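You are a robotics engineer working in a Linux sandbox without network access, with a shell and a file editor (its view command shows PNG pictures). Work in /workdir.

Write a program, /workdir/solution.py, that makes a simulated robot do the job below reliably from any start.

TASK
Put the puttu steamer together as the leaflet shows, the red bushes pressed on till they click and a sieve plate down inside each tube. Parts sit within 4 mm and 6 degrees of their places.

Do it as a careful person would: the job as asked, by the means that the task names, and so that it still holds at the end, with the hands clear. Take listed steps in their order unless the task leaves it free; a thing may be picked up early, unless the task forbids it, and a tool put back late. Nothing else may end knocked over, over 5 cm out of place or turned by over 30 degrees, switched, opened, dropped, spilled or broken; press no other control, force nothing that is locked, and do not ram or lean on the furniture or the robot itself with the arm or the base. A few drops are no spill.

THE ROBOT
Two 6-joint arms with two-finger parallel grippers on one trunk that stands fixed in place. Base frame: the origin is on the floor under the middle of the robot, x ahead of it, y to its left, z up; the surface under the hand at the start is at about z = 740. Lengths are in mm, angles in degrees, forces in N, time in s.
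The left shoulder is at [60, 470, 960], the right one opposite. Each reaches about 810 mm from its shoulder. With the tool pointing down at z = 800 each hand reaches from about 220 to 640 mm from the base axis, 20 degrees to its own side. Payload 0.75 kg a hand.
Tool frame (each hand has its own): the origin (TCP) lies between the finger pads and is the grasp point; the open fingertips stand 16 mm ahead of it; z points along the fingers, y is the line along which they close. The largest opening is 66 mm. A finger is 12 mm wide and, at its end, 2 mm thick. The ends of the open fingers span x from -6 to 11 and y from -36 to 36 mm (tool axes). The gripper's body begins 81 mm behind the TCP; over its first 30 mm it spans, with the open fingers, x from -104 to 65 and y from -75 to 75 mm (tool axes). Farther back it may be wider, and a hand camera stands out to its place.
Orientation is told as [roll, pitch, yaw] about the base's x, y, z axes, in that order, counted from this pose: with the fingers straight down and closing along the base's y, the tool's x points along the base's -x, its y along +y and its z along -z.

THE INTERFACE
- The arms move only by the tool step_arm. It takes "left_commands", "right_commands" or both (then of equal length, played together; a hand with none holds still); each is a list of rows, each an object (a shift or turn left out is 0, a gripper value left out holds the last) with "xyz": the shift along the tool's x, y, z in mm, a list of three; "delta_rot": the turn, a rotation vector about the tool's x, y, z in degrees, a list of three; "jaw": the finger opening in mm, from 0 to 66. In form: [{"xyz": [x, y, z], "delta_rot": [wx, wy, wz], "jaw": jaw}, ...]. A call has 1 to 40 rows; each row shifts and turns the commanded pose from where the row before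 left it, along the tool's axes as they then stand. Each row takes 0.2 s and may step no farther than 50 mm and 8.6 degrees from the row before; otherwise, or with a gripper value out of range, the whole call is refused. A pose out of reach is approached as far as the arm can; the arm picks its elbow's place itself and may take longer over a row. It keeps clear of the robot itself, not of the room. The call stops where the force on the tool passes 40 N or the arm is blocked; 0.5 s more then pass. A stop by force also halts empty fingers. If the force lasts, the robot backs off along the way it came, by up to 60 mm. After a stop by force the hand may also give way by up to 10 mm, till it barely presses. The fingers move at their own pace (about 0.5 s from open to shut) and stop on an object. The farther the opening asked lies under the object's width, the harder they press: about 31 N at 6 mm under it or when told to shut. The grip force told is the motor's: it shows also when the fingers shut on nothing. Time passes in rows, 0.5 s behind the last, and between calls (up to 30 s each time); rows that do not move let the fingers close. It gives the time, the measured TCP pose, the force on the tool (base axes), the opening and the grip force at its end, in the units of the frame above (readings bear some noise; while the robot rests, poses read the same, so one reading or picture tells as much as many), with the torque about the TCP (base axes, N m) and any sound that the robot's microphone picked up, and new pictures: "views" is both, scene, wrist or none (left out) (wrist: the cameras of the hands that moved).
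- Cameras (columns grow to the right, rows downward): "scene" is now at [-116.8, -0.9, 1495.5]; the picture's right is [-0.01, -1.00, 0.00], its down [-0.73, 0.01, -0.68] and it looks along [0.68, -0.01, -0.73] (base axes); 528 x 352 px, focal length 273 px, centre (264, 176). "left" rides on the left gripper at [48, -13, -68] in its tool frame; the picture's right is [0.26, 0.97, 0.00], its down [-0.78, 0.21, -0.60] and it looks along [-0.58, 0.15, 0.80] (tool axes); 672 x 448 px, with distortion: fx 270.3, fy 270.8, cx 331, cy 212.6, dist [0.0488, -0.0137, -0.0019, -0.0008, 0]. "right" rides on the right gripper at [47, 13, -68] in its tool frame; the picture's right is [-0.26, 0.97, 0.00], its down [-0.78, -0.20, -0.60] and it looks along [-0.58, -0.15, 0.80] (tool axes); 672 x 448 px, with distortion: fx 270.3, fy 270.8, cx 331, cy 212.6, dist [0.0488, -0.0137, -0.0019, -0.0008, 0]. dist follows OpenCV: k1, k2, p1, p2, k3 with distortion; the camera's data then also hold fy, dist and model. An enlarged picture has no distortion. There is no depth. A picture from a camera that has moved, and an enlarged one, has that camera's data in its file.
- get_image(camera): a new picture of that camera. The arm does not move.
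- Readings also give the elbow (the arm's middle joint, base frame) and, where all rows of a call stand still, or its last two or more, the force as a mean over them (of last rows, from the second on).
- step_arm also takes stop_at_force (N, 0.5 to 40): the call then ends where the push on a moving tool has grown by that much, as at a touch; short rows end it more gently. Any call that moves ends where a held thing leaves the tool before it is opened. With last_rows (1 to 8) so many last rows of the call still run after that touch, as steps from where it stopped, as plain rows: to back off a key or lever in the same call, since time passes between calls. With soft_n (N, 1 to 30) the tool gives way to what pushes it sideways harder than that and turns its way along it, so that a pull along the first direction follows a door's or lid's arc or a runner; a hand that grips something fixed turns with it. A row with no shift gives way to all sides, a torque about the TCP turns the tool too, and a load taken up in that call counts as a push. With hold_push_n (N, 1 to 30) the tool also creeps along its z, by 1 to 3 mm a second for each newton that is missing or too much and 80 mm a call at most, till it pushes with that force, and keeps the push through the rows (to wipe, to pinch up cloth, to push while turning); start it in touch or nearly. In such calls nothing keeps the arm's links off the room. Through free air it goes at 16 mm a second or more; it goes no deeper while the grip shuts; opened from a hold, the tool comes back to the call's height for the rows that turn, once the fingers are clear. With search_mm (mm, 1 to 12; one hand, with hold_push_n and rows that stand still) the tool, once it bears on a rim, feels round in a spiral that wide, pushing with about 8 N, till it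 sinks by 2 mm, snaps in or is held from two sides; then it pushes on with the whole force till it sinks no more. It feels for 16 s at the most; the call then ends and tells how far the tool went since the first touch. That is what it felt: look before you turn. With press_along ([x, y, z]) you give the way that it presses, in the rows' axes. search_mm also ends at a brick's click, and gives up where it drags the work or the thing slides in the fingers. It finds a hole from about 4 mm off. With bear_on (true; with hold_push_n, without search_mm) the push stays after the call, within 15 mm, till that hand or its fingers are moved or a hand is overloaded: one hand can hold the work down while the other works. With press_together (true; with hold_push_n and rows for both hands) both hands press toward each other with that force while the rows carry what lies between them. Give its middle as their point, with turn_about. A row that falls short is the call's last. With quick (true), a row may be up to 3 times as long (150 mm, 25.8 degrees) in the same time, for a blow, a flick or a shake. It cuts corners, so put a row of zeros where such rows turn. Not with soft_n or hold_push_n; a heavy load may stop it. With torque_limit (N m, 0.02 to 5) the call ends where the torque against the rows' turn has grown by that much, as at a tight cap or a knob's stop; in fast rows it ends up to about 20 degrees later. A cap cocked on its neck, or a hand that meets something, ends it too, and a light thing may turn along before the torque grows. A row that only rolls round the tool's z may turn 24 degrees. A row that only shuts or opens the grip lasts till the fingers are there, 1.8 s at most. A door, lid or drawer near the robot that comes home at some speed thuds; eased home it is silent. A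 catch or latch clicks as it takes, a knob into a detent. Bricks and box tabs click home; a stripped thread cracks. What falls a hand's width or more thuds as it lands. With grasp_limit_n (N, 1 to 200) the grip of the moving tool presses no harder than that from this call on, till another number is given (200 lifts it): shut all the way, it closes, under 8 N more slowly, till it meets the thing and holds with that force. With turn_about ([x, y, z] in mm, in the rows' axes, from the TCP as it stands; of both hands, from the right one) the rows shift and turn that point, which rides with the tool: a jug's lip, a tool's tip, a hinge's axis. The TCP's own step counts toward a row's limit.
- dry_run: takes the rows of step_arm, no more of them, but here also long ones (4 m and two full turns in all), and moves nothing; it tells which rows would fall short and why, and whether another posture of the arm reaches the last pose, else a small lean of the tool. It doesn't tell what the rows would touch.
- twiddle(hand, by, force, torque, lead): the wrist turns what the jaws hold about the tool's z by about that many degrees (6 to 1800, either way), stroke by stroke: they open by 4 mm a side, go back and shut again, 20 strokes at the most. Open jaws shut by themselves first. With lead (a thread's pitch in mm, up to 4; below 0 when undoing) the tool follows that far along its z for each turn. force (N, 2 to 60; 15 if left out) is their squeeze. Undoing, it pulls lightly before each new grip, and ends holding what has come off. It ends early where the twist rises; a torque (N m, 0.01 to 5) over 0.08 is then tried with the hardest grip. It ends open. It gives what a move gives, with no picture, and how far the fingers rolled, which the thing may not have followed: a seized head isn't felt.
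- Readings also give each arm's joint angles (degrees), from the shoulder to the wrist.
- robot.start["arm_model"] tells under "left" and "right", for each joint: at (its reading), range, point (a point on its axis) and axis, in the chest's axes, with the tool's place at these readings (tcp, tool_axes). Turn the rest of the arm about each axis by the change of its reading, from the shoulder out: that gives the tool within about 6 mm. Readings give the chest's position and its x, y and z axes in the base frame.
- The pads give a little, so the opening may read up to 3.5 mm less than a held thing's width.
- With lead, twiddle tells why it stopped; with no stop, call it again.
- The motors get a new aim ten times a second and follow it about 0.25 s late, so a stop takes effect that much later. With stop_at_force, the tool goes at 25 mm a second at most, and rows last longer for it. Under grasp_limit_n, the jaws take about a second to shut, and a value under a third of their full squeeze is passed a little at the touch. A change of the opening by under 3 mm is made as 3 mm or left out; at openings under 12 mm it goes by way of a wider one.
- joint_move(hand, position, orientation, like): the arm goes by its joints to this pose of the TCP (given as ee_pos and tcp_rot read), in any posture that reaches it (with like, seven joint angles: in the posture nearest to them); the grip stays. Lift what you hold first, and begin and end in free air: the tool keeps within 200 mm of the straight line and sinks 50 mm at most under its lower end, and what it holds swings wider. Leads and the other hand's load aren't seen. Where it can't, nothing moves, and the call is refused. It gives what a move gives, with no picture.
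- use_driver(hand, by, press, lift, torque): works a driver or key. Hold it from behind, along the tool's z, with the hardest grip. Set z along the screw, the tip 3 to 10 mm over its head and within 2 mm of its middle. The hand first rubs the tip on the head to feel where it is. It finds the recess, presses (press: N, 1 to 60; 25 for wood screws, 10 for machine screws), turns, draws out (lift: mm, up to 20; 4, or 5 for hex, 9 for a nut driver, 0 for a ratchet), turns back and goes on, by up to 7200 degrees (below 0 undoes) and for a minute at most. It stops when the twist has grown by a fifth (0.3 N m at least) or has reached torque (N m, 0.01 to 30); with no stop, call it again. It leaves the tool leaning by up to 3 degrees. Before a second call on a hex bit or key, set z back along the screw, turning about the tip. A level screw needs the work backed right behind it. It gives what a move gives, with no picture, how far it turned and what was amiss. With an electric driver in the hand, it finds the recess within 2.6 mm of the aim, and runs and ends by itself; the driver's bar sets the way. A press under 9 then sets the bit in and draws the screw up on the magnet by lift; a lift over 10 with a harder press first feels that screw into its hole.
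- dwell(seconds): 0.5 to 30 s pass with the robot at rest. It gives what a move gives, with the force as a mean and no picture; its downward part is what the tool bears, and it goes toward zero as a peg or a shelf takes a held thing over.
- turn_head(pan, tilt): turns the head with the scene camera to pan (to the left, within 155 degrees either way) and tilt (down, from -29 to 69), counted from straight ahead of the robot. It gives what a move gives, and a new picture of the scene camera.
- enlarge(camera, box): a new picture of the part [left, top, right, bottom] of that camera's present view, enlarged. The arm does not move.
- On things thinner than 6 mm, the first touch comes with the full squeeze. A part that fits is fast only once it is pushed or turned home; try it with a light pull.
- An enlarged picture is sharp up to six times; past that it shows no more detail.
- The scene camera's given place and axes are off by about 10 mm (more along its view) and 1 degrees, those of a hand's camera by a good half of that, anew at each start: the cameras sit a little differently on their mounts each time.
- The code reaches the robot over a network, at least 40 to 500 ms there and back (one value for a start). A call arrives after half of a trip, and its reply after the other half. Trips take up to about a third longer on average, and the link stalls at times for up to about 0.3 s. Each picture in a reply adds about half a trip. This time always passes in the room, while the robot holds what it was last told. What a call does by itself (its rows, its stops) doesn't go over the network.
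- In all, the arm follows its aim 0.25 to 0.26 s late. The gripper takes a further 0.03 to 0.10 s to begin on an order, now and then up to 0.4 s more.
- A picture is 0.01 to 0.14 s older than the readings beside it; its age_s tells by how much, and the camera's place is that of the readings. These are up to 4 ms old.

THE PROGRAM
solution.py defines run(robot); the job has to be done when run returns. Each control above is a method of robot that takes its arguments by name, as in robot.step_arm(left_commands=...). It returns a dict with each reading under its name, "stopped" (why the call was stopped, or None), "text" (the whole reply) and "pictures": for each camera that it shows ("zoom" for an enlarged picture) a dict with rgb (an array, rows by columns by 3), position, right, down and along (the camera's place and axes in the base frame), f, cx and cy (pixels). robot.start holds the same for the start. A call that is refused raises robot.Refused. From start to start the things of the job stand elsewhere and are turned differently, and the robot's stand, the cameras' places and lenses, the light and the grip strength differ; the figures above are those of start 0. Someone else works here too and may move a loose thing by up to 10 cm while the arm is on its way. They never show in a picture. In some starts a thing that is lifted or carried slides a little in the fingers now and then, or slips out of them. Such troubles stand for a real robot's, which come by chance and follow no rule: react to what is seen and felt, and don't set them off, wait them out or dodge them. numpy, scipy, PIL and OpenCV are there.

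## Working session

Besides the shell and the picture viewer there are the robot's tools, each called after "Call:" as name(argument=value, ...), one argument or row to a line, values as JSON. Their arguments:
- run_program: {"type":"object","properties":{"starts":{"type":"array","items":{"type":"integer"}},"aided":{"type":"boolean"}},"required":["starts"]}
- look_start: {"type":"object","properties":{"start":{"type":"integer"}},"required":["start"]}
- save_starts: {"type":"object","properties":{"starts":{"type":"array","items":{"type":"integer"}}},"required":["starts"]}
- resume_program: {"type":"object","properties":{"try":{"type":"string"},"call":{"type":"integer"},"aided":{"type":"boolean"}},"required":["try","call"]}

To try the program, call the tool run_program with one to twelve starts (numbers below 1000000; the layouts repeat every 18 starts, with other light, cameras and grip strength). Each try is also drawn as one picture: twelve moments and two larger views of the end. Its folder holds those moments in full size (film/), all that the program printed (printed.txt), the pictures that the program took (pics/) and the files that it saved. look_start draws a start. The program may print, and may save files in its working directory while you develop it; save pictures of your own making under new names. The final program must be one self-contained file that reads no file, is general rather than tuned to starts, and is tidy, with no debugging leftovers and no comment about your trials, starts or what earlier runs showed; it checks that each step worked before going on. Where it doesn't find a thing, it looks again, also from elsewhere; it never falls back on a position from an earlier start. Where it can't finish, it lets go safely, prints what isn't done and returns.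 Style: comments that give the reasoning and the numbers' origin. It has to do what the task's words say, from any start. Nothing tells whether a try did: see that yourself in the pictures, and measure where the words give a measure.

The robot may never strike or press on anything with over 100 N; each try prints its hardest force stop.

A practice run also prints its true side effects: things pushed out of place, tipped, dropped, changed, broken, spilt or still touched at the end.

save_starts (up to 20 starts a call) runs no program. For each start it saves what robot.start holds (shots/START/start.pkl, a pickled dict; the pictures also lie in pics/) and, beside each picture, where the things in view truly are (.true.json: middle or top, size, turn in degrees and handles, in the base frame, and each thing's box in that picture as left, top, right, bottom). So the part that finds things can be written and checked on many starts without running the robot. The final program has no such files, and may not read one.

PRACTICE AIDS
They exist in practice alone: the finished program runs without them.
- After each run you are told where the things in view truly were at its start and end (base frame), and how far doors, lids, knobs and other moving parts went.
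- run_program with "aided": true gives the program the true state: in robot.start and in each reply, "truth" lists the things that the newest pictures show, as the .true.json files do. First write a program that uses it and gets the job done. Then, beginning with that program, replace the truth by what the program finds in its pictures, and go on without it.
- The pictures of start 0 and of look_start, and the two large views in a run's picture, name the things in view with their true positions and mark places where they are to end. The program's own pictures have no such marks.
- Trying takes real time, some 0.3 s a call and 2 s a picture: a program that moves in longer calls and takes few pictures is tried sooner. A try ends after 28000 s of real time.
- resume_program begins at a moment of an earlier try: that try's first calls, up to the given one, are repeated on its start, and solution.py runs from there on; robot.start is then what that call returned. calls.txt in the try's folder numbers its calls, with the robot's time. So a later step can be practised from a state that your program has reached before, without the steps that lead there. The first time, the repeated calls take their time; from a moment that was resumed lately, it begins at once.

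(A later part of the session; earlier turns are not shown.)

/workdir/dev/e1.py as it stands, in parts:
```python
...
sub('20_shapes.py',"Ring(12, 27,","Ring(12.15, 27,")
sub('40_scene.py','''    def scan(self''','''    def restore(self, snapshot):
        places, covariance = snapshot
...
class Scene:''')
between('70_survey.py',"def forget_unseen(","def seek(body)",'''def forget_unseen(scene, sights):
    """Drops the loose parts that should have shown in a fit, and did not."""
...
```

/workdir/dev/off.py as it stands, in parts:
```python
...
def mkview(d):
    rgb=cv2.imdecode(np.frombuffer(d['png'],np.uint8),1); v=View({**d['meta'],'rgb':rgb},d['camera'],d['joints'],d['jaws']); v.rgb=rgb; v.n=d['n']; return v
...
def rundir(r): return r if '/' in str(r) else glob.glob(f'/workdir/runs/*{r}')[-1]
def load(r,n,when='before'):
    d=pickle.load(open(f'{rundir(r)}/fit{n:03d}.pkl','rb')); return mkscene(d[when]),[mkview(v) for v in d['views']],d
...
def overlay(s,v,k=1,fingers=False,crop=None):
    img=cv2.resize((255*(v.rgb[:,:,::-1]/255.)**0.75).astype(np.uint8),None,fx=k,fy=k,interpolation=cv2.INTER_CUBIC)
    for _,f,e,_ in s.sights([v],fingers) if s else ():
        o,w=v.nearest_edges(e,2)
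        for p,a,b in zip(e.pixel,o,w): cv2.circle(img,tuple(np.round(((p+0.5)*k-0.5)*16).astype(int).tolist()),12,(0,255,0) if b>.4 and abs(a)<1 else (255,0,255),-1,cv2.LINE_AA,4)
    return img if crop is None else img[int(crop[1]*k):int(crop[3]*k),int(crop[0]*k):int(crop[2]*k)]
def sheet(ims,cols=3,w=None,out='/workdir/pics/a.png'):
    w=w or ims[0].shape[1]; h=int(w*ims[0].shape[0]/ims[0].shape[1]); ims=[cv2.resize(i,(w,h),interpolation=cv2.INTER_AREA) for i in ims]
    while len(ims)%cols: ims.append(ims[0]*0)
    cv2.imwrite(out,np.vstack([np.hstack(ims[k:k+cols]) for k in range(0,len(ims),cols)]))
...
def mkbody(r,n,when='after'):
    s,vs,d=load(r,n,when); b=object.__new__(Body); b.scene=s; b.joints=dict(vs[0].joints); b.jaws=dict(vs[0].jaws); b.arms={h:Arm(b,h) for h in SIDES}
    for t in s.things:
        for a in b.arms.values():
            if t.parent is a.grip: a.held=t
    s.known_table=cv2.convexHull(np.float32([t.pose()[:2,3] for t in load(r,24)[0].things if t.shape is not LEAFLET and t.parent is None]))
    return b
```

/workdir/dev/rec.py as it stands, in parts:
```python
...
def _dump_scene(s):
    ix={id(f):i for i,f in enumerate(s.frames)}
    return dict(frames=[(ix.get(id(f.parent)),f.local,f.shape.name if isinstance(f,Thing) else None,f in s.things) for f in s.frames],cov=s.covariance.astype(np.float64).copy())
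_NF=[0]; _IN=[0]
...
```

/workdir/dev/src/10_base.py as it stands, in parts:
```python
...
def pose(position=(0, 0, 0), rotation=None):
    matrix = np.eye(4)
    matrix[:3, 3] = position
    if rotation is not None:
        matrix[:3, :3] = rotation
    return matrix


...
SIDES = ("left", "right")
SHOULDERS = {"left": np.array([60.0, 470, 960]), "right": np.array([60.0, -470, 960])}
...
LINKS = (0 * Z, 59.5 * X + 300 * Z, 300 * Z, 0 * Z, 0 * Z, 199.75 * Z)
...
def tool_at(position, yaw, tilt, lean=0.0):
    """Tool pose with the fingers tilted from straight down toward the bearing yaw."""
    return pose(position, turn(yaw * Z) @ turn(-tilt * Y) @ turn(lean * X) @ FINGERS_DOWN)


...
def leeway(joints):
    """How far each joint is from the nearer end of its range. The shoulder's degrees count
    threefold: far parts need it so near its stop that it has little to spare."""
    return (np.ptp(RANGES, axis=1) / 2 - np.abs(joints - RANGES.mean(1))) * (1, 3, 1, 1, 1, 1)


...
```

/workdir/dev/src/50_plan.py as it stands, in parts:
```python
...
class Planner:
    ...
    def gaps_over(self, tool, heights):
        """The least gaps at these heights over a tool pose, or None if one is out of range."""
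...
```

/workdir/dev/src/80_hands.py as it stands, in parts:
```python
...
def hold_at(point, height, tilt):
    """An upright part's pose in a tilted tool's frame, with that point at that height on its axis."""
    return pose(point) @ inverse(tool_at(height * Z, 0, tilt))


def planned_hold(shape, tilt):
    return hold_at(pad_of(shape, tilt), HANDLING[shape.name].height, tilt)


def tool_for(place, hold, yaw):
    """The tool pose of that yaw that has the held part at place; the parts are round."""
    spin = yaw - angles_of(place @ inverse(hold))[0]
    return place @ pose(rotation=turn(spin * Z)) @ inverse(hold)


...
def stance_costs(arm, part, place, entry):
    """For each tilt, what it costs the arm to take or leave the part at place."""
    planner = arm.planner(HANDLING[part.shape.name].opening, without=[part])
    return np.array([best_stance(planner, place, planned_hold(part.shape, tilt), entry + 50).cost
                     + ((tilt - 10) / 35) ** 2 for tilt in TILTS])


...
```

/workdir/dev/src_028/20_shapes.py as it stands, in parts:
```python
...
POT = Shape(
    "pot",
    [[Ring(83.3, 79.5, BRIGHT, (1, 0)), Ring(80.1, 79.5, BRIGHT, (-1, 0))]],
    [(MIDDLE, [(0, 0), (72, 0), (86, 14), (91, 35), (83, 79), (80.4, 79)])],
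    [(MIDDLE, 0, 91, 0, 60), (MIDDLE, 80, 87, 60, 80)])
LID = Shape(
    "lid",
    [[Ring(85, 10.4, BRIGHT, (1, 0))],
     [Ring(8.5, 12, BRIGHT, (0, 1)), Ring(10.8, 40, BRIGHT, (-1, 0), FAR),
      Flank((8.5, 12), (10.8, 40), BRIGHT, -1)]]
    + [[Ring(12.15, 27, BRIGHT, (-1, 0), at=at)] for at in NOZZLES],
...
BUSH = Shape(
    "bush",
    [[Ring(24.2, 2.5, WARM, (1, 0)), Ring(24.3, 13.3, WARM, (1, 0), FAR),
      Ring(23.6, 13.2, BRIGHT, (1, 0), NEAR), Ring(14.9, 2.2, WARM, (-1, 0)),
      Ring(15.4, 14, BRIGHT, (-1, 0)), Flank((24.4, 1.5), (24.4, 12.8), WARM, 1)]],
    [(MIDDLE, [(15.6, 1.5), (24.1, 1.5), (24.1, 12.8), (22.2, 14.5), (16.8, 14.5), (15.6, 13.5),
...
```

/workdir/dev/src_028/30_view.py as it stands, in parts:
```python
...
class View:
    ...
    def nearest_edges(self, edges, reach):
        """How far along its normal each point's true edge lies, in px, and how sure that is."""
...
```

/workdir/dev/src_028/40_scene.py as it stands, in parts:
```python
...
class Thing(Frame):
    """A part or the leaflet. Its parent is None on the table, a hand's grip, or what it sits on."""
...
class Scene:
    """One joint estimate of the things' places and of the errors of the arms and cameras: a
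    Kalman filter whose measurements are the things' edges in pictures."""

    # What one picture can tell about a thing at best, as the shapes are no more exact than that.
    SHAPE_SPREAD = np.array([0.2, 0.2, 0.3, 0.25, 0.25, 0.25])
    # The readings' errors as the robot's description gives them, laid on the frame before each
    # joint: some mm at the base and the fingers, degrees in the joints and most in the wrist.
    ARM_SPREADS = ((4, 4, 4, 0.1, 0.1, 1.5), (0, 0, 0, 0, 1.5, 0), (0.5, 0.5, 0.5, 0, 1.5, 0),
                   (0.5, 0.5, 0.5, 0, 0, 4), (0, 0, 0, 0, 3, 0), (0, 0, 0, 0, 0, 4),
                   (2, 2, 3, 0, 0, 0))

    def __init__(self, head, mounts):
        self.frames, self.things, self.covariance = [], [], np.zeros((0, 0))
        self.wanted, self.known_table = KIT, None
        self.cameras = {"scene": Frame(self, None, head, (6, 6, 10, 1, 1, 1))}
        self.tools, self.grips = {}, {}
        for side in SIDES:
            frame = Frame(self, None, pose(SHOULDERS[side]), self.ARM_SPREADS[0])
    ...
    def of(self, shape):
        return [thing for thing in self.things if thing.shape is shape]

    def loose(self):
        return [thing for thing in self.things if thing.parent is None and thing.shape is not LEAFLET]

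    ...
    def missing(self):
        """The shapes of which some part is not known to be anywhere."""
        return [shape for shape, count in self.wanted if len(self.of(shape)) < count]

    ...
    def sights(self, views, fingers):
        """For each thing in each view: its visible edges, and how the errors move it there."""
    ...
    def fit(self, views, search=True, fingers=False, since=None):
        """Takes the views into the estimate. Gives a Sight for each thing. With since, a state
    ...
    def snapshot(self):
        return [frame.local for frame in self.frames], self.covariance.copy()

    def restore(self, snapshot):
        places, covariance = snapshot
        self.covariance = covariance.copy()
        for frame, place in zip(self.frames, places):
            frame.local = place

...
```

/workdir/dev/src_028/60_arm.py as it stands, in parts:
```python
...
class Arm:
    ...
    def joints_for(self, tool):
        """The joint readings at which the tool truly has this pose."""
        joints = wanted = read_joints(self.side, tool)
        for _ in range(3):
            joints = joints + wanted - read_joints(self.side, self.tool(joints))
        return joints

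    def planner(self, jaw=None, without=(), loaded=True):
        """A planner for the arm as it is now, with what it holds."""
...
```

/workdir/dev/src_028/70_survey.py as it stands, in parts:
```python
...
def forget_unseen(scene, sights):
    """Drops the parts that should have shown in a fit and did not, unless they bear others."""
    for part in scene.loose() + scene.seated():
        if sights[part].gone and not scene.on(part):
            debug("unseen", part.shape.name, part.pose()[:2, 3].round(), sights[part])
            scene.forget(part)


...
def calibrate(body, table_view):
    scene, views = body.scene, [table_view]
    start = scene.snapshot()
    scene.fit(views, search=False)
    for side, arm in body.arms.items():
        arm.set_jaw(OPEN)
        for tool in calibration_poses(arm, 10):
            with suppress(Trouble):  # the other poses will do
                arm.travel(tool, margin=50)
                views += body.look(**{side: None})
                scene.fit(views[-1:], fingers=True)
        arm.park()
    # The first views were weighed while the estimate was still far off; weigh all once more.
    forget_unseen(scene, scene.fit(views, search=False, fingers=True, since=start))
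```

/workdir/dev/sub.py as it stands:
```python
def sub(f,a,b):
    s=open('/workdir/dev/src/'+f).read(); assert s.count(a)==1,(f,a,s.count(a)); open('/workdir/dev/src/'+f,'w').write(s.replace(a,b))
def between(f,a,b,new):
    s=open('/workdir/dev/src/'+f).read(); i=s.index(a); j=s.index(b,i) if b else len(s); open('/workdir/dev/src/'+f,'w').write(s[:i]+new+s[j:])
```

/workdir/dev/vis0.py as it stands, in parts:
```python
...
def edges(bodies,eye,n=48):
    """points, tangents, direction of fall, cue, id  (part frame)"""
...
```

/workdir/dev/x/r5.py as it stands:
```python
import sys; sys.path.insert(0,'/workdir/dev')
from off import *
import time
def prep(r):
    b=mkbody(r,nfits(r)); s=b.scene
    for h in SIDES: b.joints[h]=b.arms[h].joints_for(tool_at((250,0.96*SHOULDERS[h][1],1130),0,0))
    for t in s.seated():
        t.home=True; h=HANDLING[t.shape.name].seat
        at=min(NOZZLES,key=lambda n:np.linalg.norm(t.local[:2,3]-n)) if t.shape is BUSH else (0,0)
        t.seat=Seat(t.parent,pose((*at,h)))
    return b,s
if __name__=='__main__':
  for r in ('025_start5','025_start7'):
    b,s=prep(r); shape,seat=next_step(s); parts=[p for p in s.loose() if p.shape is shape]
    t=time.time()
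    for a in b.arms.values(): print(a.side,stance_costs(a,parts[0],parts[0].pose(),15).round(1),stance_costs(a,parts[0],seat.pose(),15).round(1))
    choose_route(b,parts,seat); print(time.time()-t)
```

```bash
cd /workdir/dev && cat > /tmp/v.py <<'E'
import sys; sys.path.insert(0,'/workdir/dev')
from off import *
ims=[]
for r,n in (('030_start16',3),('030_start16',8),('030_start17',3),('030_start17',8)):
    s,vs,d=load(r,n,'after'); print(r,n,[v.camera for v in vs],vs[0].jaws)
    s2,_,_=load(r,22,'after')
    ims.append(overlay(s2,vs[0],1.5,fingers=True,crop=(0,100,672,448)))
sheet(ims,2)
E
python3 /tmp/v.py; cat src/30_view.py
```

```text
030_start16 3 ['left'] {'left': 66.0, 'right': 66.0}
030_start16 8 ['left'] {'left': 66.0, 'right': 66.0}
030_start17 3 ['left'] {'left': 66.1, 'right': 66.1}
030_start17 8 ['left'] {'left': 66.1, 'right': 66.1}
# ------------------------------------------------------------------------------------ pictures

def camera_pose(picture):
    left, _, right = np.linalg.svd(np.transpose([picture[k] for k in ("right", "down", "along")]))
    return pose(picture["position"], left @ right)


class View:
    """A picture with its lens, and the state of the arms when it was taken."""

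    BINS = 16
    # Steps of the two cues per px that count as a sure edge.
    FULL_STEP = (0.06, 0.025)

    def __init__(self, picture, camera, joints, jaws):
        self.camera, self.joints, self.jaws = camera, joints, jaws
        self.focal = np.array([picture["f"], picture.get("fy", picture["f"])])
        self.centre = np.array([picture["cx"], picture["cy"]]) - 0.5  # counted from pixel middles
        self.distortion = picture.get("dist")
        self.size = np.array(picture["rgb"].shape[1::-1])
        # Logarithms make both cues blind to exposure and colour cast; the 14 tames dark grain.
        red, green, blue = np.log(
            cv2.GaussianBlur(picture["rgb"].astype(np.float32), (0, 0), 0.8) + 14).transpose(2, 0, 1)
        self.cues = np.dstack([(red + green + blue) / 3, red - (green + blue) / 2]) / np.float32(
            self.FULL_STEP)
        self.maps = {}

    def project(self, points):
        """Pixels of points that are given in the camera's frame."""
        flat = points[..., :2] / np.maximum(points[..., 2:], 1)
        if self.distortion is not None:
            k1, k2, p1, p2, _ = self.distortion
            square = np.minimum((flat**2).sum(-1, keepdims=True), 2.6)  # beyond lies no picture
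            flat = (flat * (1 + k1 * square + k2 * square**2 + 2 * flat @ [[p2], [p1]])
                    + square * (p2, p1))
        return flat * self.focal + self.centre

    def inside(self, pixels):
        return ((pixels > 3) & (pixels < self.size - 4)).all(-1)

    def edge_map(self, cue, direction):
        """For each pixel, how surely (0 to 255) within 2 px of it the cue rises in that direction."""
        if (cue, direction) not in self.maps:
            if cue not in self.maps:
                self.maps[cue] = [cv2.Sobel(self.cues[..., cue], cv2.CV_32F, *order, scale=1 / 8)
                                  for order in ((1, 0), (0, 1))]
            dx, dy = self.maps[cue]
            cos, sin = turn(direction * 360 / self.BINS * Z)[:2, 0].tolist()
            rise = dx * cos + dy * sin - 1.5 * np.abs(dy * cos - dx * sin)
            spread = cv2.dilate((np.clip(rise, 0, 1) * 255).astype(np.uint8), np.ones((3, 3)))
            self.maps[cue, direction] = cv2.blur(spread, (3, 3))
        return self.maps[cue, direction]

    def edge_maps(self, edges):
        directions = np.round(bearing(edges.normal.T) * self.BINS / 360).astype(int) % self.BINS
        return [self.edge_map(*key) for key in zip(edges.cue.tolist(), directions.tolist())]

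    def shift_scores(self, edges, reach):
        """For each shift of the edges by up to reach px, how many of their points meet an edge."""
        size = 2 * reach + 1
        scores = np.zeros((size, size), np.float32)
        for edge_map, (u, v) in zip(self.edge_maps(edges), np.round(edges.pixel).astype(int) - reach):
            window = edge_map[max(v, 0):v + size, max(u, 0):u + size]
            scores[max(-v, 0):, max(-u, 0):][:window.shape[0], :window.shape[1]] += window
        return scores / 255

    def nearest_edges(self, edges, reach):
        """How far along its normal each point's true edge lies, in px, and how sure that is."""
        steps = np.arange(-reach - 1, reach + 2)
        across = edges.normal[:, ::-1] * (1, -1)
        profile = 0
        for aside in (-1.5, 0, 1.5):
            at = ((edges.pixel + aside * across)[:, None]
                  + steps[:, None] * edges.normal[:, None]).astype(np.float32)
            profile += cv2.remap(self.cues, at, None, cv2.INTER_LINEAR,
                                 borderMode=cv2.BORDER_REPLICATE) / 3
        rows = np.arange(len(edges))
        profile = profile[rows, :, edges.cue]
        # Back from the logarithm, which would draw each edge toward its dark side.
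        light = np.exp(profile * self.FULL_STEP[BRIGHT])
        light /= light.mean(1, keepdims=True) * self.FULL_STEP[BRIGHT]
        profile = np.where(edges.cue[:, None] == BRIGHT, light, profile)
        rise = (profile[:, 2:] - profile[:, :-2]) / 2
        peaks = np.where((rise[:, 1:-1] >= rise[:, :-2]) & (rise[:, 1:-1] > rise[:, 2:]),
                         np.maximum(rise[:, 1:-1], 0), 0)
        best = (peaks * np.exp(-2 * (steps[2:-2] / reach) ** 2)).argmax(1)
        before, peak, after = (rise[rows, best + k] for k in range(3))
        offset = steps[2:-2][best] + (before - after) / 2 / np.minimum(before - 2 * peak + after, -1e-6)
        sure = np.clip(1.5 * peaks[rows, best] - 0.25, 0, 1)
        return np.where(sure > 0, offset, 0), sure


class Edges:
    """The edge points of a shape at a place, as a camera at eye would show them."""

    def __init__(self, shape, place, view, eye):
        to_camera = inverse(eye) @ place
        seen_from = inverse(to_camera)[:3, 3]
        scale = view.focal[0] / np.linalg.norm(seen_from - 40 * Z)
        rows = [(edge_points(edge, seen_from, scale), edge.cue, number)
                for number, patch in enumerate(shape.patches) for edge in patch]
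        points, tangents, falls = np.split(np.vstack([row[0] for row in rows]), 3, axis=1)
        self.cue, self.patch = np.repeat([row[1:] for row in rows],
                                         [len(row[0]) for row in rows], axis=0).T
        self.point = carry(place, points)
        self.pixel = view.project(carry(to_camera, points))
        # slope[i] holds how point i's pixel changes with its place in the base frame.
        self.slope = np.stack([view.project(carry(inverse(eye), self.point + 0.1 * axis)) - self.pixel
                               for axis in (X, Y, Z)], axis=2) / 0.1
        along, fall = (np.einsum("nij,nj->ni", self.slope, vectors @ place[:3, :3].T)
                       for vectors in (tangents, falls))
        normal = unit(along[:, ::-1] * (1, -1))
        self.normal = normal * -np.sign((normal * fall).sum(1, keepdims=True))  # the cue rises
        self.ahead = carry(to_camera, points)[:, 2] > 20

    def __len__(self):
        return len(self.point)

    def only(self, which):
        some = object.__new__(Edges)
        some.__dict__ = {name: values[which] for name, values in vars(self).items()}
        return some

    def twist_slope(self):
        """How each pixel changes with a small shift and a small turn about the base's origin."""
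        return np.concatenate([self.slope, np.cross(self.point[:, None], self.slope)], axis=2)
```

View /workdir/pics/a.png

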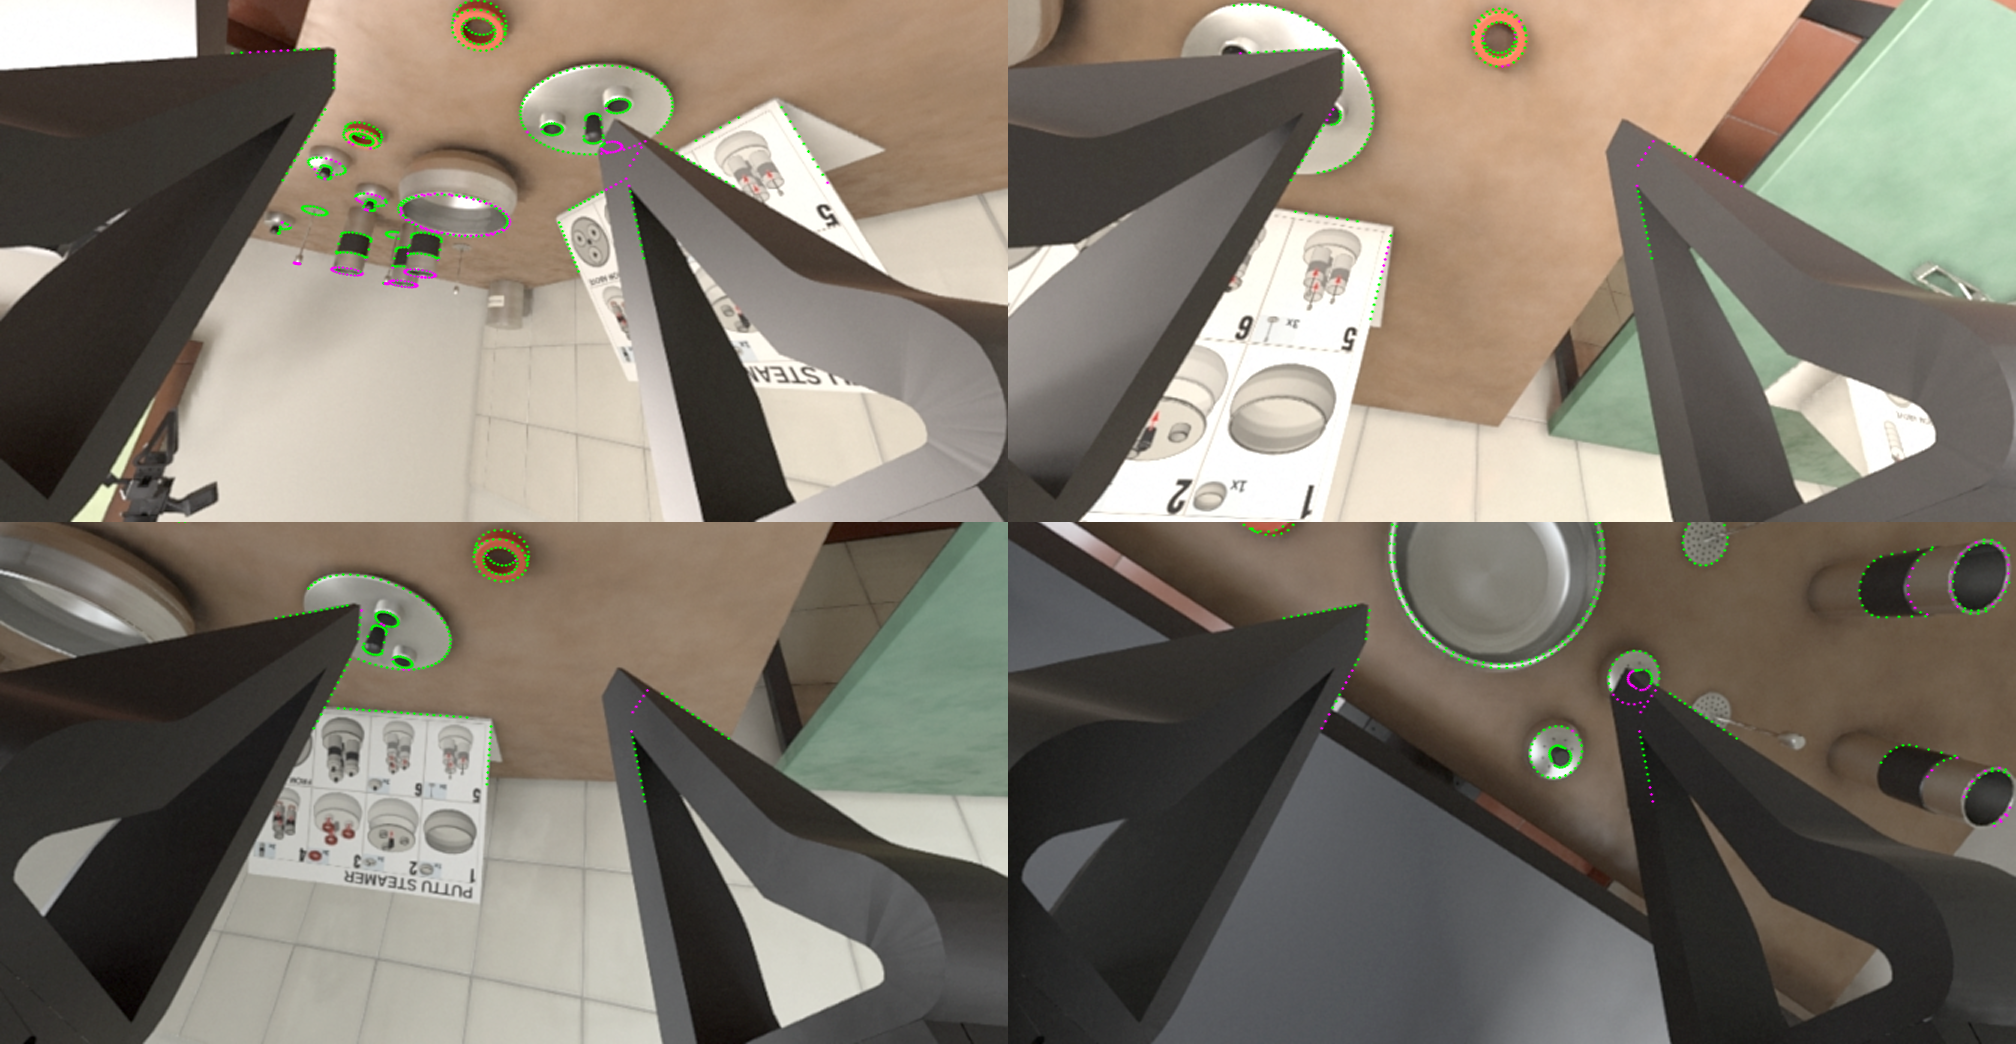

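```bash
cd /workdir/dev && cat > cal.py <<'E'
import sys; sys.path.insert(0,'/workdir/dev')
from off import *
def calviews(r):
    for n in range(2,30):
        d=pickle.load(open(f'{rundir(r)}/fit{n:03d}.pkl','rb'))
        if len(d['views'])>3: return n,[mkview(v) for v in d['views']]
def fresh(r):
    old,_,_=load(r,1); s=Scene(old.cameras['scene'].local,{h:old.cameras[h].local for h in SIDES})
    for t in old.things: Thing(s,t.shape,t.local,np.sqrt(np.diag(old.covariance[t.errors,t.errors])))
    return s
def fing(s,vs):
    c={}
    for v,f,e,_ in s.sights(vs,True):
        if not isinstance(f,Thing):
            o,w=v.nearest_edges(e,2); ok=w*(abs(o)<1)
            for p in (0,1): c.setdefault((v.camera,p),[]).append(ok[e.patch==p].mean())
    return {h:np.round([np.mean(c[h,p]) for p in (0,1)],2) for h in SIDES}
def show(s,vs):
    f=fing(s,vs)
    return ' | '.join(f"{np.round(s.tools[h].local[:3,3]-LINKS[5],1)} {np.round(s.cameras[h].local[:3,3],1)} {f[h]}" for h in SIDES)
if __name__=='__main__':
  for r in sys.argv[1:]:
    n,vs=calviews(r); s=fresh(r); start=s.snapshot()
    s.fit(vs[:1],search=False)
    for v in vs[1:]: s.fit([v])
    c=s.fit(vs,search=False,since=start)
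    print(r,'  ',show(s,vs),'sd',np.sqrt(np.diag(s.covariance[s.cameras['left'].errors,s.cameras['left'].errors]))[:3].round(1),round(np.mean([x.share for x in c.values()]),2))
    old,_,_=load(r,n,'after'); print(' '*len(r),'old',show(old,vs),flush=True)
E
cat > /tmp/e.py <<'E'
import sys; sys.path.insert(0,'/workdir/dev')
from sub import *
sub('40_scene.py','(2, 2, 3, 0, 0, 0))','(0.5, 0.5, 1, 0, 0, 0))')
E
python3 /tmp/e.py; (time python3 cal.py 030_start16 030_start17 030_start25 025_start10 > /tmp/c1.txt) 2>&1 | grep real & python3 cal.py 025_start6 028_start61 030_start7 030_start14 > /tmp/c2.txt; wait; cat /tmp/c1.txt /tmp/c2.txt
```

```text
real	0m50.478s
030_start16    [-0.   0.1 -0.1] [ 48.8  -8.2 -70.7] [0.52 0.43] | [ 0.  -0.  -0.3] [ 51.6  11.4 -78.3] [0.83 0.87] sd [0.7 0.7 0.9] 0.88
            old [  4.2   2.9 -11.1] [ 44.2 -13.  -59.6] [0.89 0.68] | [-0.2 -0.1  0.7] [ 51.8  11.6 -79.3] [0.87 0.92]
030_start17    [ 0.1  0.  -0. ] [ 56.7 -13.1 -73.3] [0.85 0.14] | [ 0.   0.  -0.2] [ 53.2  17.  -75.7] [0.68 0.83] sd [0.8 0.7 0.9] 0.86
            old [  4.9   2.4 -12.5] [ 51.1 -18.6 -60.8] [0.86 0.75] | [-0.2 -0.1  0.8] [ 53.4  17.4 -76.7] [0.91 0.9 ]
030_start25    [ 0.   0.  -0.2] [ 50.1 -11.9 -73.3] [0.84 0.74] | [ 0.   0.1 -0.1] [ 50.6  20.5 -71.3] [0.71 0.7 ] sd [0.7 0.8 0.9] 0.87
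            old [-0.1  0.1  0.2] [ 50.2 -12.3 -73.6] [0.85 0.75] | [ 1.3  2.2 -7.1] [ 49.1  19.1 -64.2] [0.44 0.64]
025_start10    [0.  0.  0.3] [ 45.  -10.5 -55.9] [0.83 0.16] | [-0.  -0.  -0.2] [ 49.9  12.6 -75.1] [0.48 0.15] sd [0.7 0.7 0.9] 0.85
            old [-0.4 -0.1  0.6] [ 45.5 -10.9 -56.1] [0.83 0.97] | [ 1.7  3.2 -6.4] [ 48.7   7.6 -68.7] [0.88 0.72]
025_start6    [-0.1 -0.1  0.1] [ 33.1 -13.8 -56.4] [0.42 0.34] | [-0.  -0.  -0.1] [ 46.7   9.9 -71. ] [0.59 0.67] sd [0.6 0.7 0.9] 0.88
           old [0.9 0.2 6.9] [ 32.1 -14.1 -63.2] [0.38 0.35] | [-0.2 -0.1  0.9] [ 46.9   9.8 -72. ] [0.79 0.79]
028_start61    [-0.  -0.  -0.3] [ 51.4 -14.1 -79.2] [0.27 0.8 ] | [ 0.   0.  -0.1] [ 50.8  13.5 -71.5] [0.5  0.85] sd [0.8 0.7 0.9] 0.86
            old [  6.1  -0.4 -18.8] [ 45.2 -14.3 -60.7] [0.75 0.7 ] | [-0.3 -0.1  0.7] [ 51.   14.2 -72.3] [0.86 0.88]
030_start7    [ 0.  -0.  -0.1] [ 52.2 -14.4 -73.7] [0.92 0.43] | [0.  0.  0.2] [ 49.6  14.3 -62.9] [0.86 0.67] sd [0.8 0.7 0.9] 0.89
           old [-0.2 -0.1  1.1] [ 52.5 -14.3 -74.9] [0.93 0.94] | [-0.1 -0.1  1. ] [ 49.8  14.2 -63.7] [0.93 0.91]
030_start14    [ 0.1 -0.   0.2] [ 49.5 -12.  -63.1] [0.52 0.58] | [-0.   0.1 -0.1] [ 45.6  19.  -70.1] [0.46 0.46] sd [0.7 0.7 0.9] 0.89
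            old [0.3 0.2 1. ] [ 49.2 -12.5 -63.9] [0.9  0.86] | [-0.   0.2  0.8] [ 45.4  19.5 -71.1] [0.87 0.77]
```

```bash
cd /workdir/dev && cat > cal2.py <<'E'
from cal import *
for r in sys.argv[1:]:
    n,vs=calviews(r); s=fresh(r); start=s.snapshot()
    s.fit(vs[:1],search=False)
    for v in vs[1:]: s.fit([v])
    mid=s.snapshot()
    s.fit(vs,search=False,fingers=True,since=start); print(r,'a ',show(s,vs))
    s.restore(mid); s.fit(vs,fingers=True,since=start); print(r,'b ',show(s,vs),flush=True)
E
python3 cal2.py 030_start16 030_start17 030_start25 025_start10 025_start5 025_start2 024_start0 028_start79 > /tmp/c1.txt & python3 cal2.py 025_start6 028_start61 030_start7 030_start14 030_start23 030_start28 025_start9 025_start8 > /tmp/c2.txt; wait; cat /tmp/c1.txt /tmp/c2.txt
```

```text
030_start16 a  [-0.2  0.1  0.9] [ 49.   -8.5 -71.8] [0.88 0.9 ] | [-0.1 -0.1  0.7] [ 51.8  11.6 -79.3] [0.87 0.92]
030_start16 b  [-0.2  0.1  0.9] [ 49.   -8.5 -71.8] [0.88 0.9 ] | [-0.1 -0.1  0.7] [ 51.8  11.6 -79.3] [0.87 0.92]
030_start17 a  [-0.5  0.1  0.4] [ 57.3 -13.6 -73.7] [0.88 0.87] | [-0.2 -0.   0.7] [ 53.4  17.4 -76.7] [0.91 0.9 ]
030_start17 b  [-0.5  0.1  0.4] [ 57.3 -13.6 -73.7] [0.88 0.87] | [-0.2 -0.   0.7] [ 53.4  17.4 -76.7] [0.91 0.9 ]
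030_start25 a  [-0.1  0.1  0.2] [ 50.2 -12.3 -73.6] [0.85 0.75] | [-0.4 -0.   0.6] [ 51.1  20.6 -72.1] [0.78 0.74]
030_start25 b  [-0.1  0.1  0.2] [ 50.2 -12.3 -73.6] [0.85 0.75] | [-0.4  0.   0.6] [ 51.1  20.6 -72.1] [0.78 0.74]
025_start10 a  [-0.4 -0.1  0.5] [ 45.5 -10.9 -56. ] [0.83 0.97] | [-0.7 -0.   0.7] [ 50.8  12.2 -76. ] [0.87 0.88]
025_start10 b  [-0.4 -0.1  0.5] [ 45.5 -10.9 -56. ] [0.83 0.97] | [-0.7 -0.   0.7] [ 50.8  12.2 -76. ] [0.87 0.88]
025_start5 a  [ 0.2 -0.2 -0.4] [ 50.8 -15.9 -71.1] [0.14 0.97] | [0.2 0.1 0.7] [ 45.3   6.4 -69.7] [0.96 0.99]
025_start5 b  [-0.6 -0.1 -0. ] [ 52.6 -14.5 -71.3] [0.84 0.97] | [0.2 0.1 0.7] [ 45.3   6.4 -69.7] [0.96 0.99]
025_start2 a  [-0.2 -0.3  0.2] [ 56.  -15.2 -72.1] [0.91 0.98] | [-0.4  0.2  0.6] [ 55.1  12.4 -80.4] [0.91 0.86]
025_start2 b  [-0.2 -0.3  0.2] [ 56.  -15.2 -72.1] [0.91 0.98] | [-0.4  0.2  0.6] [ 55.1  12.4 -80.4] [0.91 0.86]
024_start0 a  [ 0.  -0.1  1.1] [ 37.  -12.1 -65.2] [0.87 0.96] | [-0.2 -0.1  1.2] [ 47.8  14.9 -63.1] [0.88 0.93]
024_start0 b  [ 0.1 -0.1  1.1] [ 37.  -12.1 -65.2] [0.87 0.96] | [-0.2 -0.1  1.2] [ 47.8  14.9 -63.1] [0.88 0.93]
028_start79 a  [-0.1  0.2  0.8] [ 47.7 -13.  -70.1] [0.94 0.96] | [-0.1  0.1  1. ] [ 49.5   8.9 -70.6] [0.94 0.88]
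028_start79 b  [-0.1  0.2  0.8] [ 47.7 -13.  -70.1] [0.94 0.96] | [-0.1  0.1  1. ] [ 49.5   8.9 -70.6] [0.94 0.88]
025_start6 a  [-0.4 -0.2  0.8] [ 33.5 -13.4 -57.2] [0.43 0.66] | [-0.2 -0.1  0.9] [ 46.9   9.8 -72. ] [0.79 0.79]
025_start6 b  [-0.   0.2  1.4] [ 32.8 -14.5 -57.8] [0.79 0.76] | [-0.1 -0.1  0.9] [ 46.9   9.8 -72. ] [0.79 0.79]
028_start61 a  [-0.5  0.2  0.5] [ 52.  -14.4 -80. ] [0.82 0.85] | [-0.3 -0.1  0.6] [ 51.   14.2 -72.3] [0.86 0.88]
028_start61 b  [-0.5  0.2  0.5] [ 52.  -14.4 -80. ] [0.82 0.85] | [-0.3 -0.1  0.6] [ 51.   14.2 -72.3] [0.86 0.88]
030_start7 a  [-0.2 -0.1  1. ] [ 52.5 -14.3 -74.9] [0.93 0.94] | [-0.1 -0.1  0.9] [ 49.8  14.2 -63.7] [0.93 0.92]
030_start7 b  [-0.2 -0.1  1. ] [ 52.5 -14.3 -74.9] [0.93 0.94] | [-0.1 -0.1  0.9] [ 49.8  14.2 -63.7] [0.93 0.92]
030_start14 a  [0.3 0.2 0.9] [ 49.2 -12.5 -63.9] [0.9  0.85] | [-0.   0.1  0.7] [ 45.4  19.5 -71. ] [0.87 0.77]
030_start14 b  [0.3 0.2 0.9] [ 49.2 -12.5 -63.9] [0.9  0.85] | [-0.   0.1  0.7] [ 45.4  19.5 -71. ] [0.87 0.77]
030_start23 a  [-0.2  0.1  1. ] [ 47.2  -9.7 -68.4] [0.79 0.97] | [-0.1  0.1  1. ] [ 44.2  12.3 -64.5] [0.94 0.96]
030_start23 b  [-0.2  0.1  1. ] [ 47.2  -9.7 -68.4] [0.79 0.97] | [-0.1  0.1  1. ] [ 44.2  12.3 -64.5] [0.94 0.96]
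030_start28 a  [-0.2  0.3  0.6] [ 50.8 -15.8 -72.7] [0.83 0.95] | [-0.2  0.1  0.4] [ 40.3  15.6 -65.6] [0.82 0.91]
030_start28 b  [-0.2  0.3  0.6] [ 50.8 -15.8 -72.7] [0.83 0.95] | [-0.1  0.1  0.4] [ 40.3  15.6 -65.6] [0.83 0.91]
025_start9 a  [-0.2  0.1  0.3] [ 49.9 -13.  -68.6] [0.94 0.96] | [-0.5 -0.2 -0.1] [ 58.4  15.7 -71. ] [0.93 0.94]
025_start9 b  [-0.2  0.1  0.3] [ 49.9 -13.  -68.6] [0.94 0.96] | [-0.5 -0.2 -0.1] [ 58.4  15.7 -71. ] [0.93 0.94]
025_start8 a  [-0.   0.1  0.3] [ 52.4 -12.4 -75.7] [0.84 0.94] | [ 0.1  0.2 -0.3] [ 48.4  10.3 -68.9] [0.95 0.95]
025_start8 b  [-0.   0.1  0.3] [ 52.4 -12.4 -75.7] [0.84 0.94] | [ 0.1  0.2 -0.3] [ 48.4  10.3 -68.9] [0.95 0.96]
```

```bash
cd /workdir/dev && cat > /tmp/e.py <<'E'
import sys; sys.path.insert(0,'/workdir/dev')
from sub import *
sub('70_survey.py','scene.fit(views[-1:], fingers=True)','scene.fit(views[-1:])')
sub('70_survey.py','''    # The first views were weighed while the estimate was still far off; weigh all once more.
    forget_unseen(scene, scene.fit(views, search=False, fingers=True, since=start))''','''    # The first views were weighed while the estimate was still far off; weigh all once more. Only
    # now are the cameras known well enough to tell the fingers' outline from their inner edges.
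    forget_unseen(scene, scene.fit(views, fingers=True, since=start))''')
E
python3 /tmp/e.py; grep -v "^\[16\]" ../runs/030_start25/debug.txt | cut -c1-170 | grep -v "fit[0-9]" | head -30; grep -h "route\|tight\|width" ../runs/028_start25/debug.txt | head; cat x/dragtest.py | head -30
cd x; cat > env4.py <<'E'
from r5 import *
b,s=prep('030_start25')
part=[p for p in s.loose() if p.shape is BUSH][0]; print(part.pose()[:3,3],s.of(POT)[0].pose()[:3,3])
for arm in b.arms.values():
    print(stance_costs(arm,part,part.pose(),15).round(1))
    pl=arm.planner(60,without=[part])
    names=['deck','floor','trunk','wall','l','l','s','s']+[t.shape.name for t in s.things if t is not part for _ in t.shape.bulk]+['arm']
    res=[]
    for tilt in range(-30,70,4):
        for yaw in range(0,360,5):
            tool=tool_for(part.pose(),planned_hold(BUSH,tilt),yaw); g=pl.gaps_over(tool,(0,32,65))
            if g is not None: res.append((g.min().round(1),tilt,yaw,[(names[k],round(g[k],1)) for k in np.argsort(g)[:3]],leeway(arm.joints_for(tool)).min().round()))
    for x in sorted(res,key=lambda x:-x[0])[:6]: print(x)
E
python3 env4.py | sed 's/np.float64//g'
```

```text
[117] detect left bush 0.99 [199.   1.]
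[182] detect right cap 1.0 [ 547. -146.]
[183] route lid [344. 253.] 0.6 left 0 [368.  35. 812.]
[212] width 19.5 off [ 0.15  0.58 -0.43]
[244] rests at -0.3
[254] sits lid [ 0.93 -1.05 -0.3 ] 0.0
[255] route bush [388. 432.] 5.2 left 0 [409.  58. 823.]
[280] width 44.2 off [0.69 0.36 0.53]
[311] rests at 1.2
[321] sits bush [ 0.03 -0.13  0.38] 0.0
[341] pressed 12 [0.8, -0.7, 19.8]
[342] >> heard: snap
[342] pressed 16 [5.7, -7.8, 27.9]
[352] sits bush [-0.01 -0.06 -0.42] 0.1
[353] route bush [243. 426.] 13.9 left 25 [369. -13. 823.]
[378] width 44.2 off [-0.61 -0.51  0.06]
[408] rests at 1.2
[418] sits bush [ 0.02 -0.53  0.17] 0.2
[438] pressed 12 [0.0, -0.3, 18.9]
[439] >> heard: snap
[439] pressed 16 [3.3, -5.2, 27.1]
[449] sits bush [-0.16 -0.3  -0.56] 0.1
[450] route bush [199.   1.] inf left 0 [328.  57. 824.]
[450] TROUBLE neither arm can bring a bush to its place
[451] route bush [199.   1.] inf left 0 [328.  57. 824.]
[451] TROUBLE neither arm can bring a bush to its place
[452] route bush [199.   1.] inf left 0 [328.  57. 824.]
[452] TROUBLE neither arm can bring a bush to its place
[453] route bush [199.   1.] inf left 0 [328.  57. 824.]
[453] TROUBLE neither arm can bring a bush to its place
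[183] route bush [198.   1.] 1011.6 right 12 [300. -90. 740.]
[211] width 45.8 off [-0.5   1.43  2.82]
def run(robot):
    body=Body(robot); scene=body.scene
    calibrate(body,survey(body)); seek_by_hand(body)
    scene.known_table = cv2.convexHull(np.float32([part.pose()[:2, 3] for part in scene.loose()]))
    far=lambda t:min(np.linalg.norm(t.pose()[:2,3]-s[:2]) for s in SHOULDERS.values())
    for _ in range(4):
        try:
            if scene.missing(): seek(body)
            body.park(); part=min(scene.of(BUSH),key=lambda t:t.pose()[0,3])
            part,arm,tilt,goal=choose_route(body,[part],Seat(None,pose((300,120,740))))
            take(body,arm,part,tilt); leave(body,arm,spot_for_held(body,arm)); break
        except Trouble as t: recover(body,t)
    for part in sorted(scene.of(CAP),key=far)[1:]:
        try:
            body.park(); debug('from',part.pose()[:3,3]); drag(body,part); debug('to',part.pose()[:3,3])
        except Trouble as t: recover(body,t)
    report(body)
[198.72   0.66 739.94] [367.77  35.02 739.68]
[inf inf inf inf inf inf inf inf inf inf inf]
((-4.5), 18, 175, [('pot', (-4.5)), ('lid', (-2.1)), ('deck', (-1.6))], (42.0))
((-4.7), 14, 175, [('deck', (-4.7)), ('pot', (1.7)), ('lid', (2.9))], (45.0))
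((-4.8), 14, 180, [('deck', (-4.8)), ('pot', (1.4)), ('lid', (2.6))], (45.0))
((-5.1), 18, 170, [('deck', (-5.1)), ('pot', (-2.9)), ('lid', (-0.6))], (38.0))
((-5.1), 18, 180, [('pot', (-5.1)), ('lid', (-2.6)), ('deck', (-1.8))], (46.0))
((-5.1), 18, 185, [('deck', (-5.1)), ('pot', (-4.6)), ('lid', (-2.0))], (46.0))
[inf inf inf inf inf inf inf inf inf inf inf]
((-1.2), 14, 185, [('deck', (-1.2)), ('pot', (1.9)), ('lid', (3.3))], (42.0))
((-3.1), 18, 190, [('pot', (-3.1)), ('deck', (-2.5)), ('lid', (-0.4))], (35.0))
((-3.8), 10, 185, [('deck', (-3.8)), ('floor', (3.8)), ('pot', (8.9))], (45.0))
((-3.9), 14, 180, [('deck', (-3.9)), ('pot', (1.4)), ('lid', (2.6))], (46.0))
((-4.5), 18, 175, [('pot', (-4.5)), ('deck', (-4.0)), ('lid', (-2.1))], (47.0))
((-4.6), 18, 185, [('pot', (-4.6)), ('lid', (-2.0)), ('deck', (1.4))], (39.0))
```

```bash
cd /workdir/dev/x; cat > env4.py <<'E'
from r5 import *
for r in ('030_start25','030_start7','028_start43','028_start79'):
  b,s=prep(r) if r[:3]=='030' and r!='030_start7' else (None,None)
  if b is None:
    n=[n for n in range(23,60) if len(load(r,n)[0].missing())==0][0]; b=mkbody(r,n); s=b.scene
    for h in SIDES: b.joints[h]=b.arms[h].joints_for(tool_at((250,0.96*SHOULDERS[h][1],1130),0,0))
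    pot=s.of(POT)[0]; lid=s.of(LID)[0]; lid.parent=pot; lid.local=pose((0,0,72))
  part=min([p for p in s.loose() if p.shape is BUSH],key=lambda p:p.pose()[0,3]); print(r,part.pose()[:3,3],s.of(POT)[0].pose()[:3,3])
  for arm in b.arms.values():
    pl=arm.planner(60,without=[part])
    for out in (0,3.5):
        row=[]
        for tilt in (6,9,12,15,18,21):
            gs=[pl.gaps_over(tool_for(part.pose(),hold_at(np.array([3,0,9+out]),11.5,tilt),yaw),(0,32,65)) for yaw in range(0,360,15)]
            row.append(max(g.min() for g in gs if g is not None))
        print(arm.side,out,np.round(row,1))
E
python3 env4.py | sed 's/np.float64//g'
```

```text
030_start25 [198.72   0.66 739.94] [367.77  35.02 739.68]
left 0 [-11.   -8.7  -6.3  -4.   -5.1  -6.4]
left 3.5 [-10.7  -8.1  -5.6  -3.1  -4.8  -5.2]
right 0 [-9.2 -7.3 -5.3 -3.2 -5.1 -7.3]
right 3.5 [-8.9 -6.7 -4.6 -2.3 -4.8 -6.2]
030_start7 [197.46  -3.81 740.02] [366.16  30.74 739.73]
left 0 [-10.5  -8.1  -5.8  -3.4  -5.4  -5.8]
left 3.5 [-10.2  -7.5  -5.   -2.5  -5.   -4.6]
right 0 [-6.  -3.6 -1.2 -0.6 -4.1 -3.5]
right 3.5 [-5.7 -3.1 -0.5  0.2 -3.9 -4.4]Traceback (most recent call last):
  File "/workdir/dev/x/env4.py", line 5, in <module>
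    n=[n for n in range(23,60) if len(load(r,n)[0].missing())==0][0]; b=mkbody(r,n); s=b.scene
                                      ~~~~^^^^^
  File "/workdir/dev/off.py", line 20, in load
    d=pickle.load(open(f'{rundir(r)}/fit{n:03d}.pkl','rb')); return mkscene(d[when]),[mkview(v) for v in d['views']],d
                  ~~~~^^^^^^^^^^^^^^^^^^^^^^^^^^^^^^^^^^^^
FileNotFoundError: [Errno 2] No such file or directory: '/workdir/runs/028_start43/fit051.pkl'
```

```bash
cd /workdir/runs; for r in 02[0-8]_start* 030_start*; do [ -f $r/debug.txt ] && echo $r takes $(grep -c "width" $r/debug.txt) slips $(grep -c "TROUBLE.*\(left the tool\|slipped\)" $r/debug.txt) jumps $(grep -c "jumped" $r/debug.txt); done | awk '$3>0' | column -c 200; grep -B4 -A6 "left the tool" 02[0-8]_start*/debug.txt | cut -c1-220 | head -60
```

```text
024_start3/debug.txt-[872] fit68 sieve err[ 0.5 -0.6  0.7] true tilt 0 foot [740.0, 854.0] lean 0.0 z 740.1 | *sieve:0.99/96
024_start3/debug.txt-[889] width 11.6 off [-0.11 -0.7   0.08]
024_start3/debug.txt-[898] fit69 sieve err[ 0.9 -1.2  0.3] true tilt 0 foot [786.0, 901.0] lean 0.3 z 785.7 | *sieve:1.00/113 lid:0.09/11
024_start3/debug.txt-[903] fit70 sieve err[ 1.3 -0.2  0.1] true tilt 1 foot [785.0, 900.0] lean 0.9 z 785.4 | *sieve:1.00/118 tube:0.18/17
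024_start3/debug.txt:[906] >> stopped in row 1 (right hand): the held thing left the tool; the commanded pose is now the measured one
024_start3/debug.txt:[906] TROUBLE the right arm stopped: stopped in row 1 (right hand): the held thing left the tool; the commanded pose is now the measured one
024_start3/debug.txt-[922] detect scene sieve 1.0 [272. -92.]
024_start3/debug.txt-[922] route sieve [271. -91.] 2.8 left 24 [380.  20. 842.]
024_start3/debug.txt-[928] fit73 sieve err[1.2 0.2 0.5] true tilt 0 foot [740.0, 854.0] lean 0.1 z 739.9 | *sieve:1.00/68 tube:0.25/12
024_start3/debug.txt-[945] width 11.6 off [-1.64 -0.25 -0.97]
024_start3/debug.txt-[954] fit74 sieve err[ 1.5 -1.  -0.5] true tilt 1 foot [785.0, 900.0] lean 0.4 z 784.9 | *sieve:1.00/93
024_start3/debug.txt-[959] fit75 sieve err[ 1.4 -0.3 -0.2] true tilt 0 foot [982.0, 1097.0] lean 0.8 z 982.2 | *sieve:0.81/113 tube:0.50/206bash: column: command not found
```

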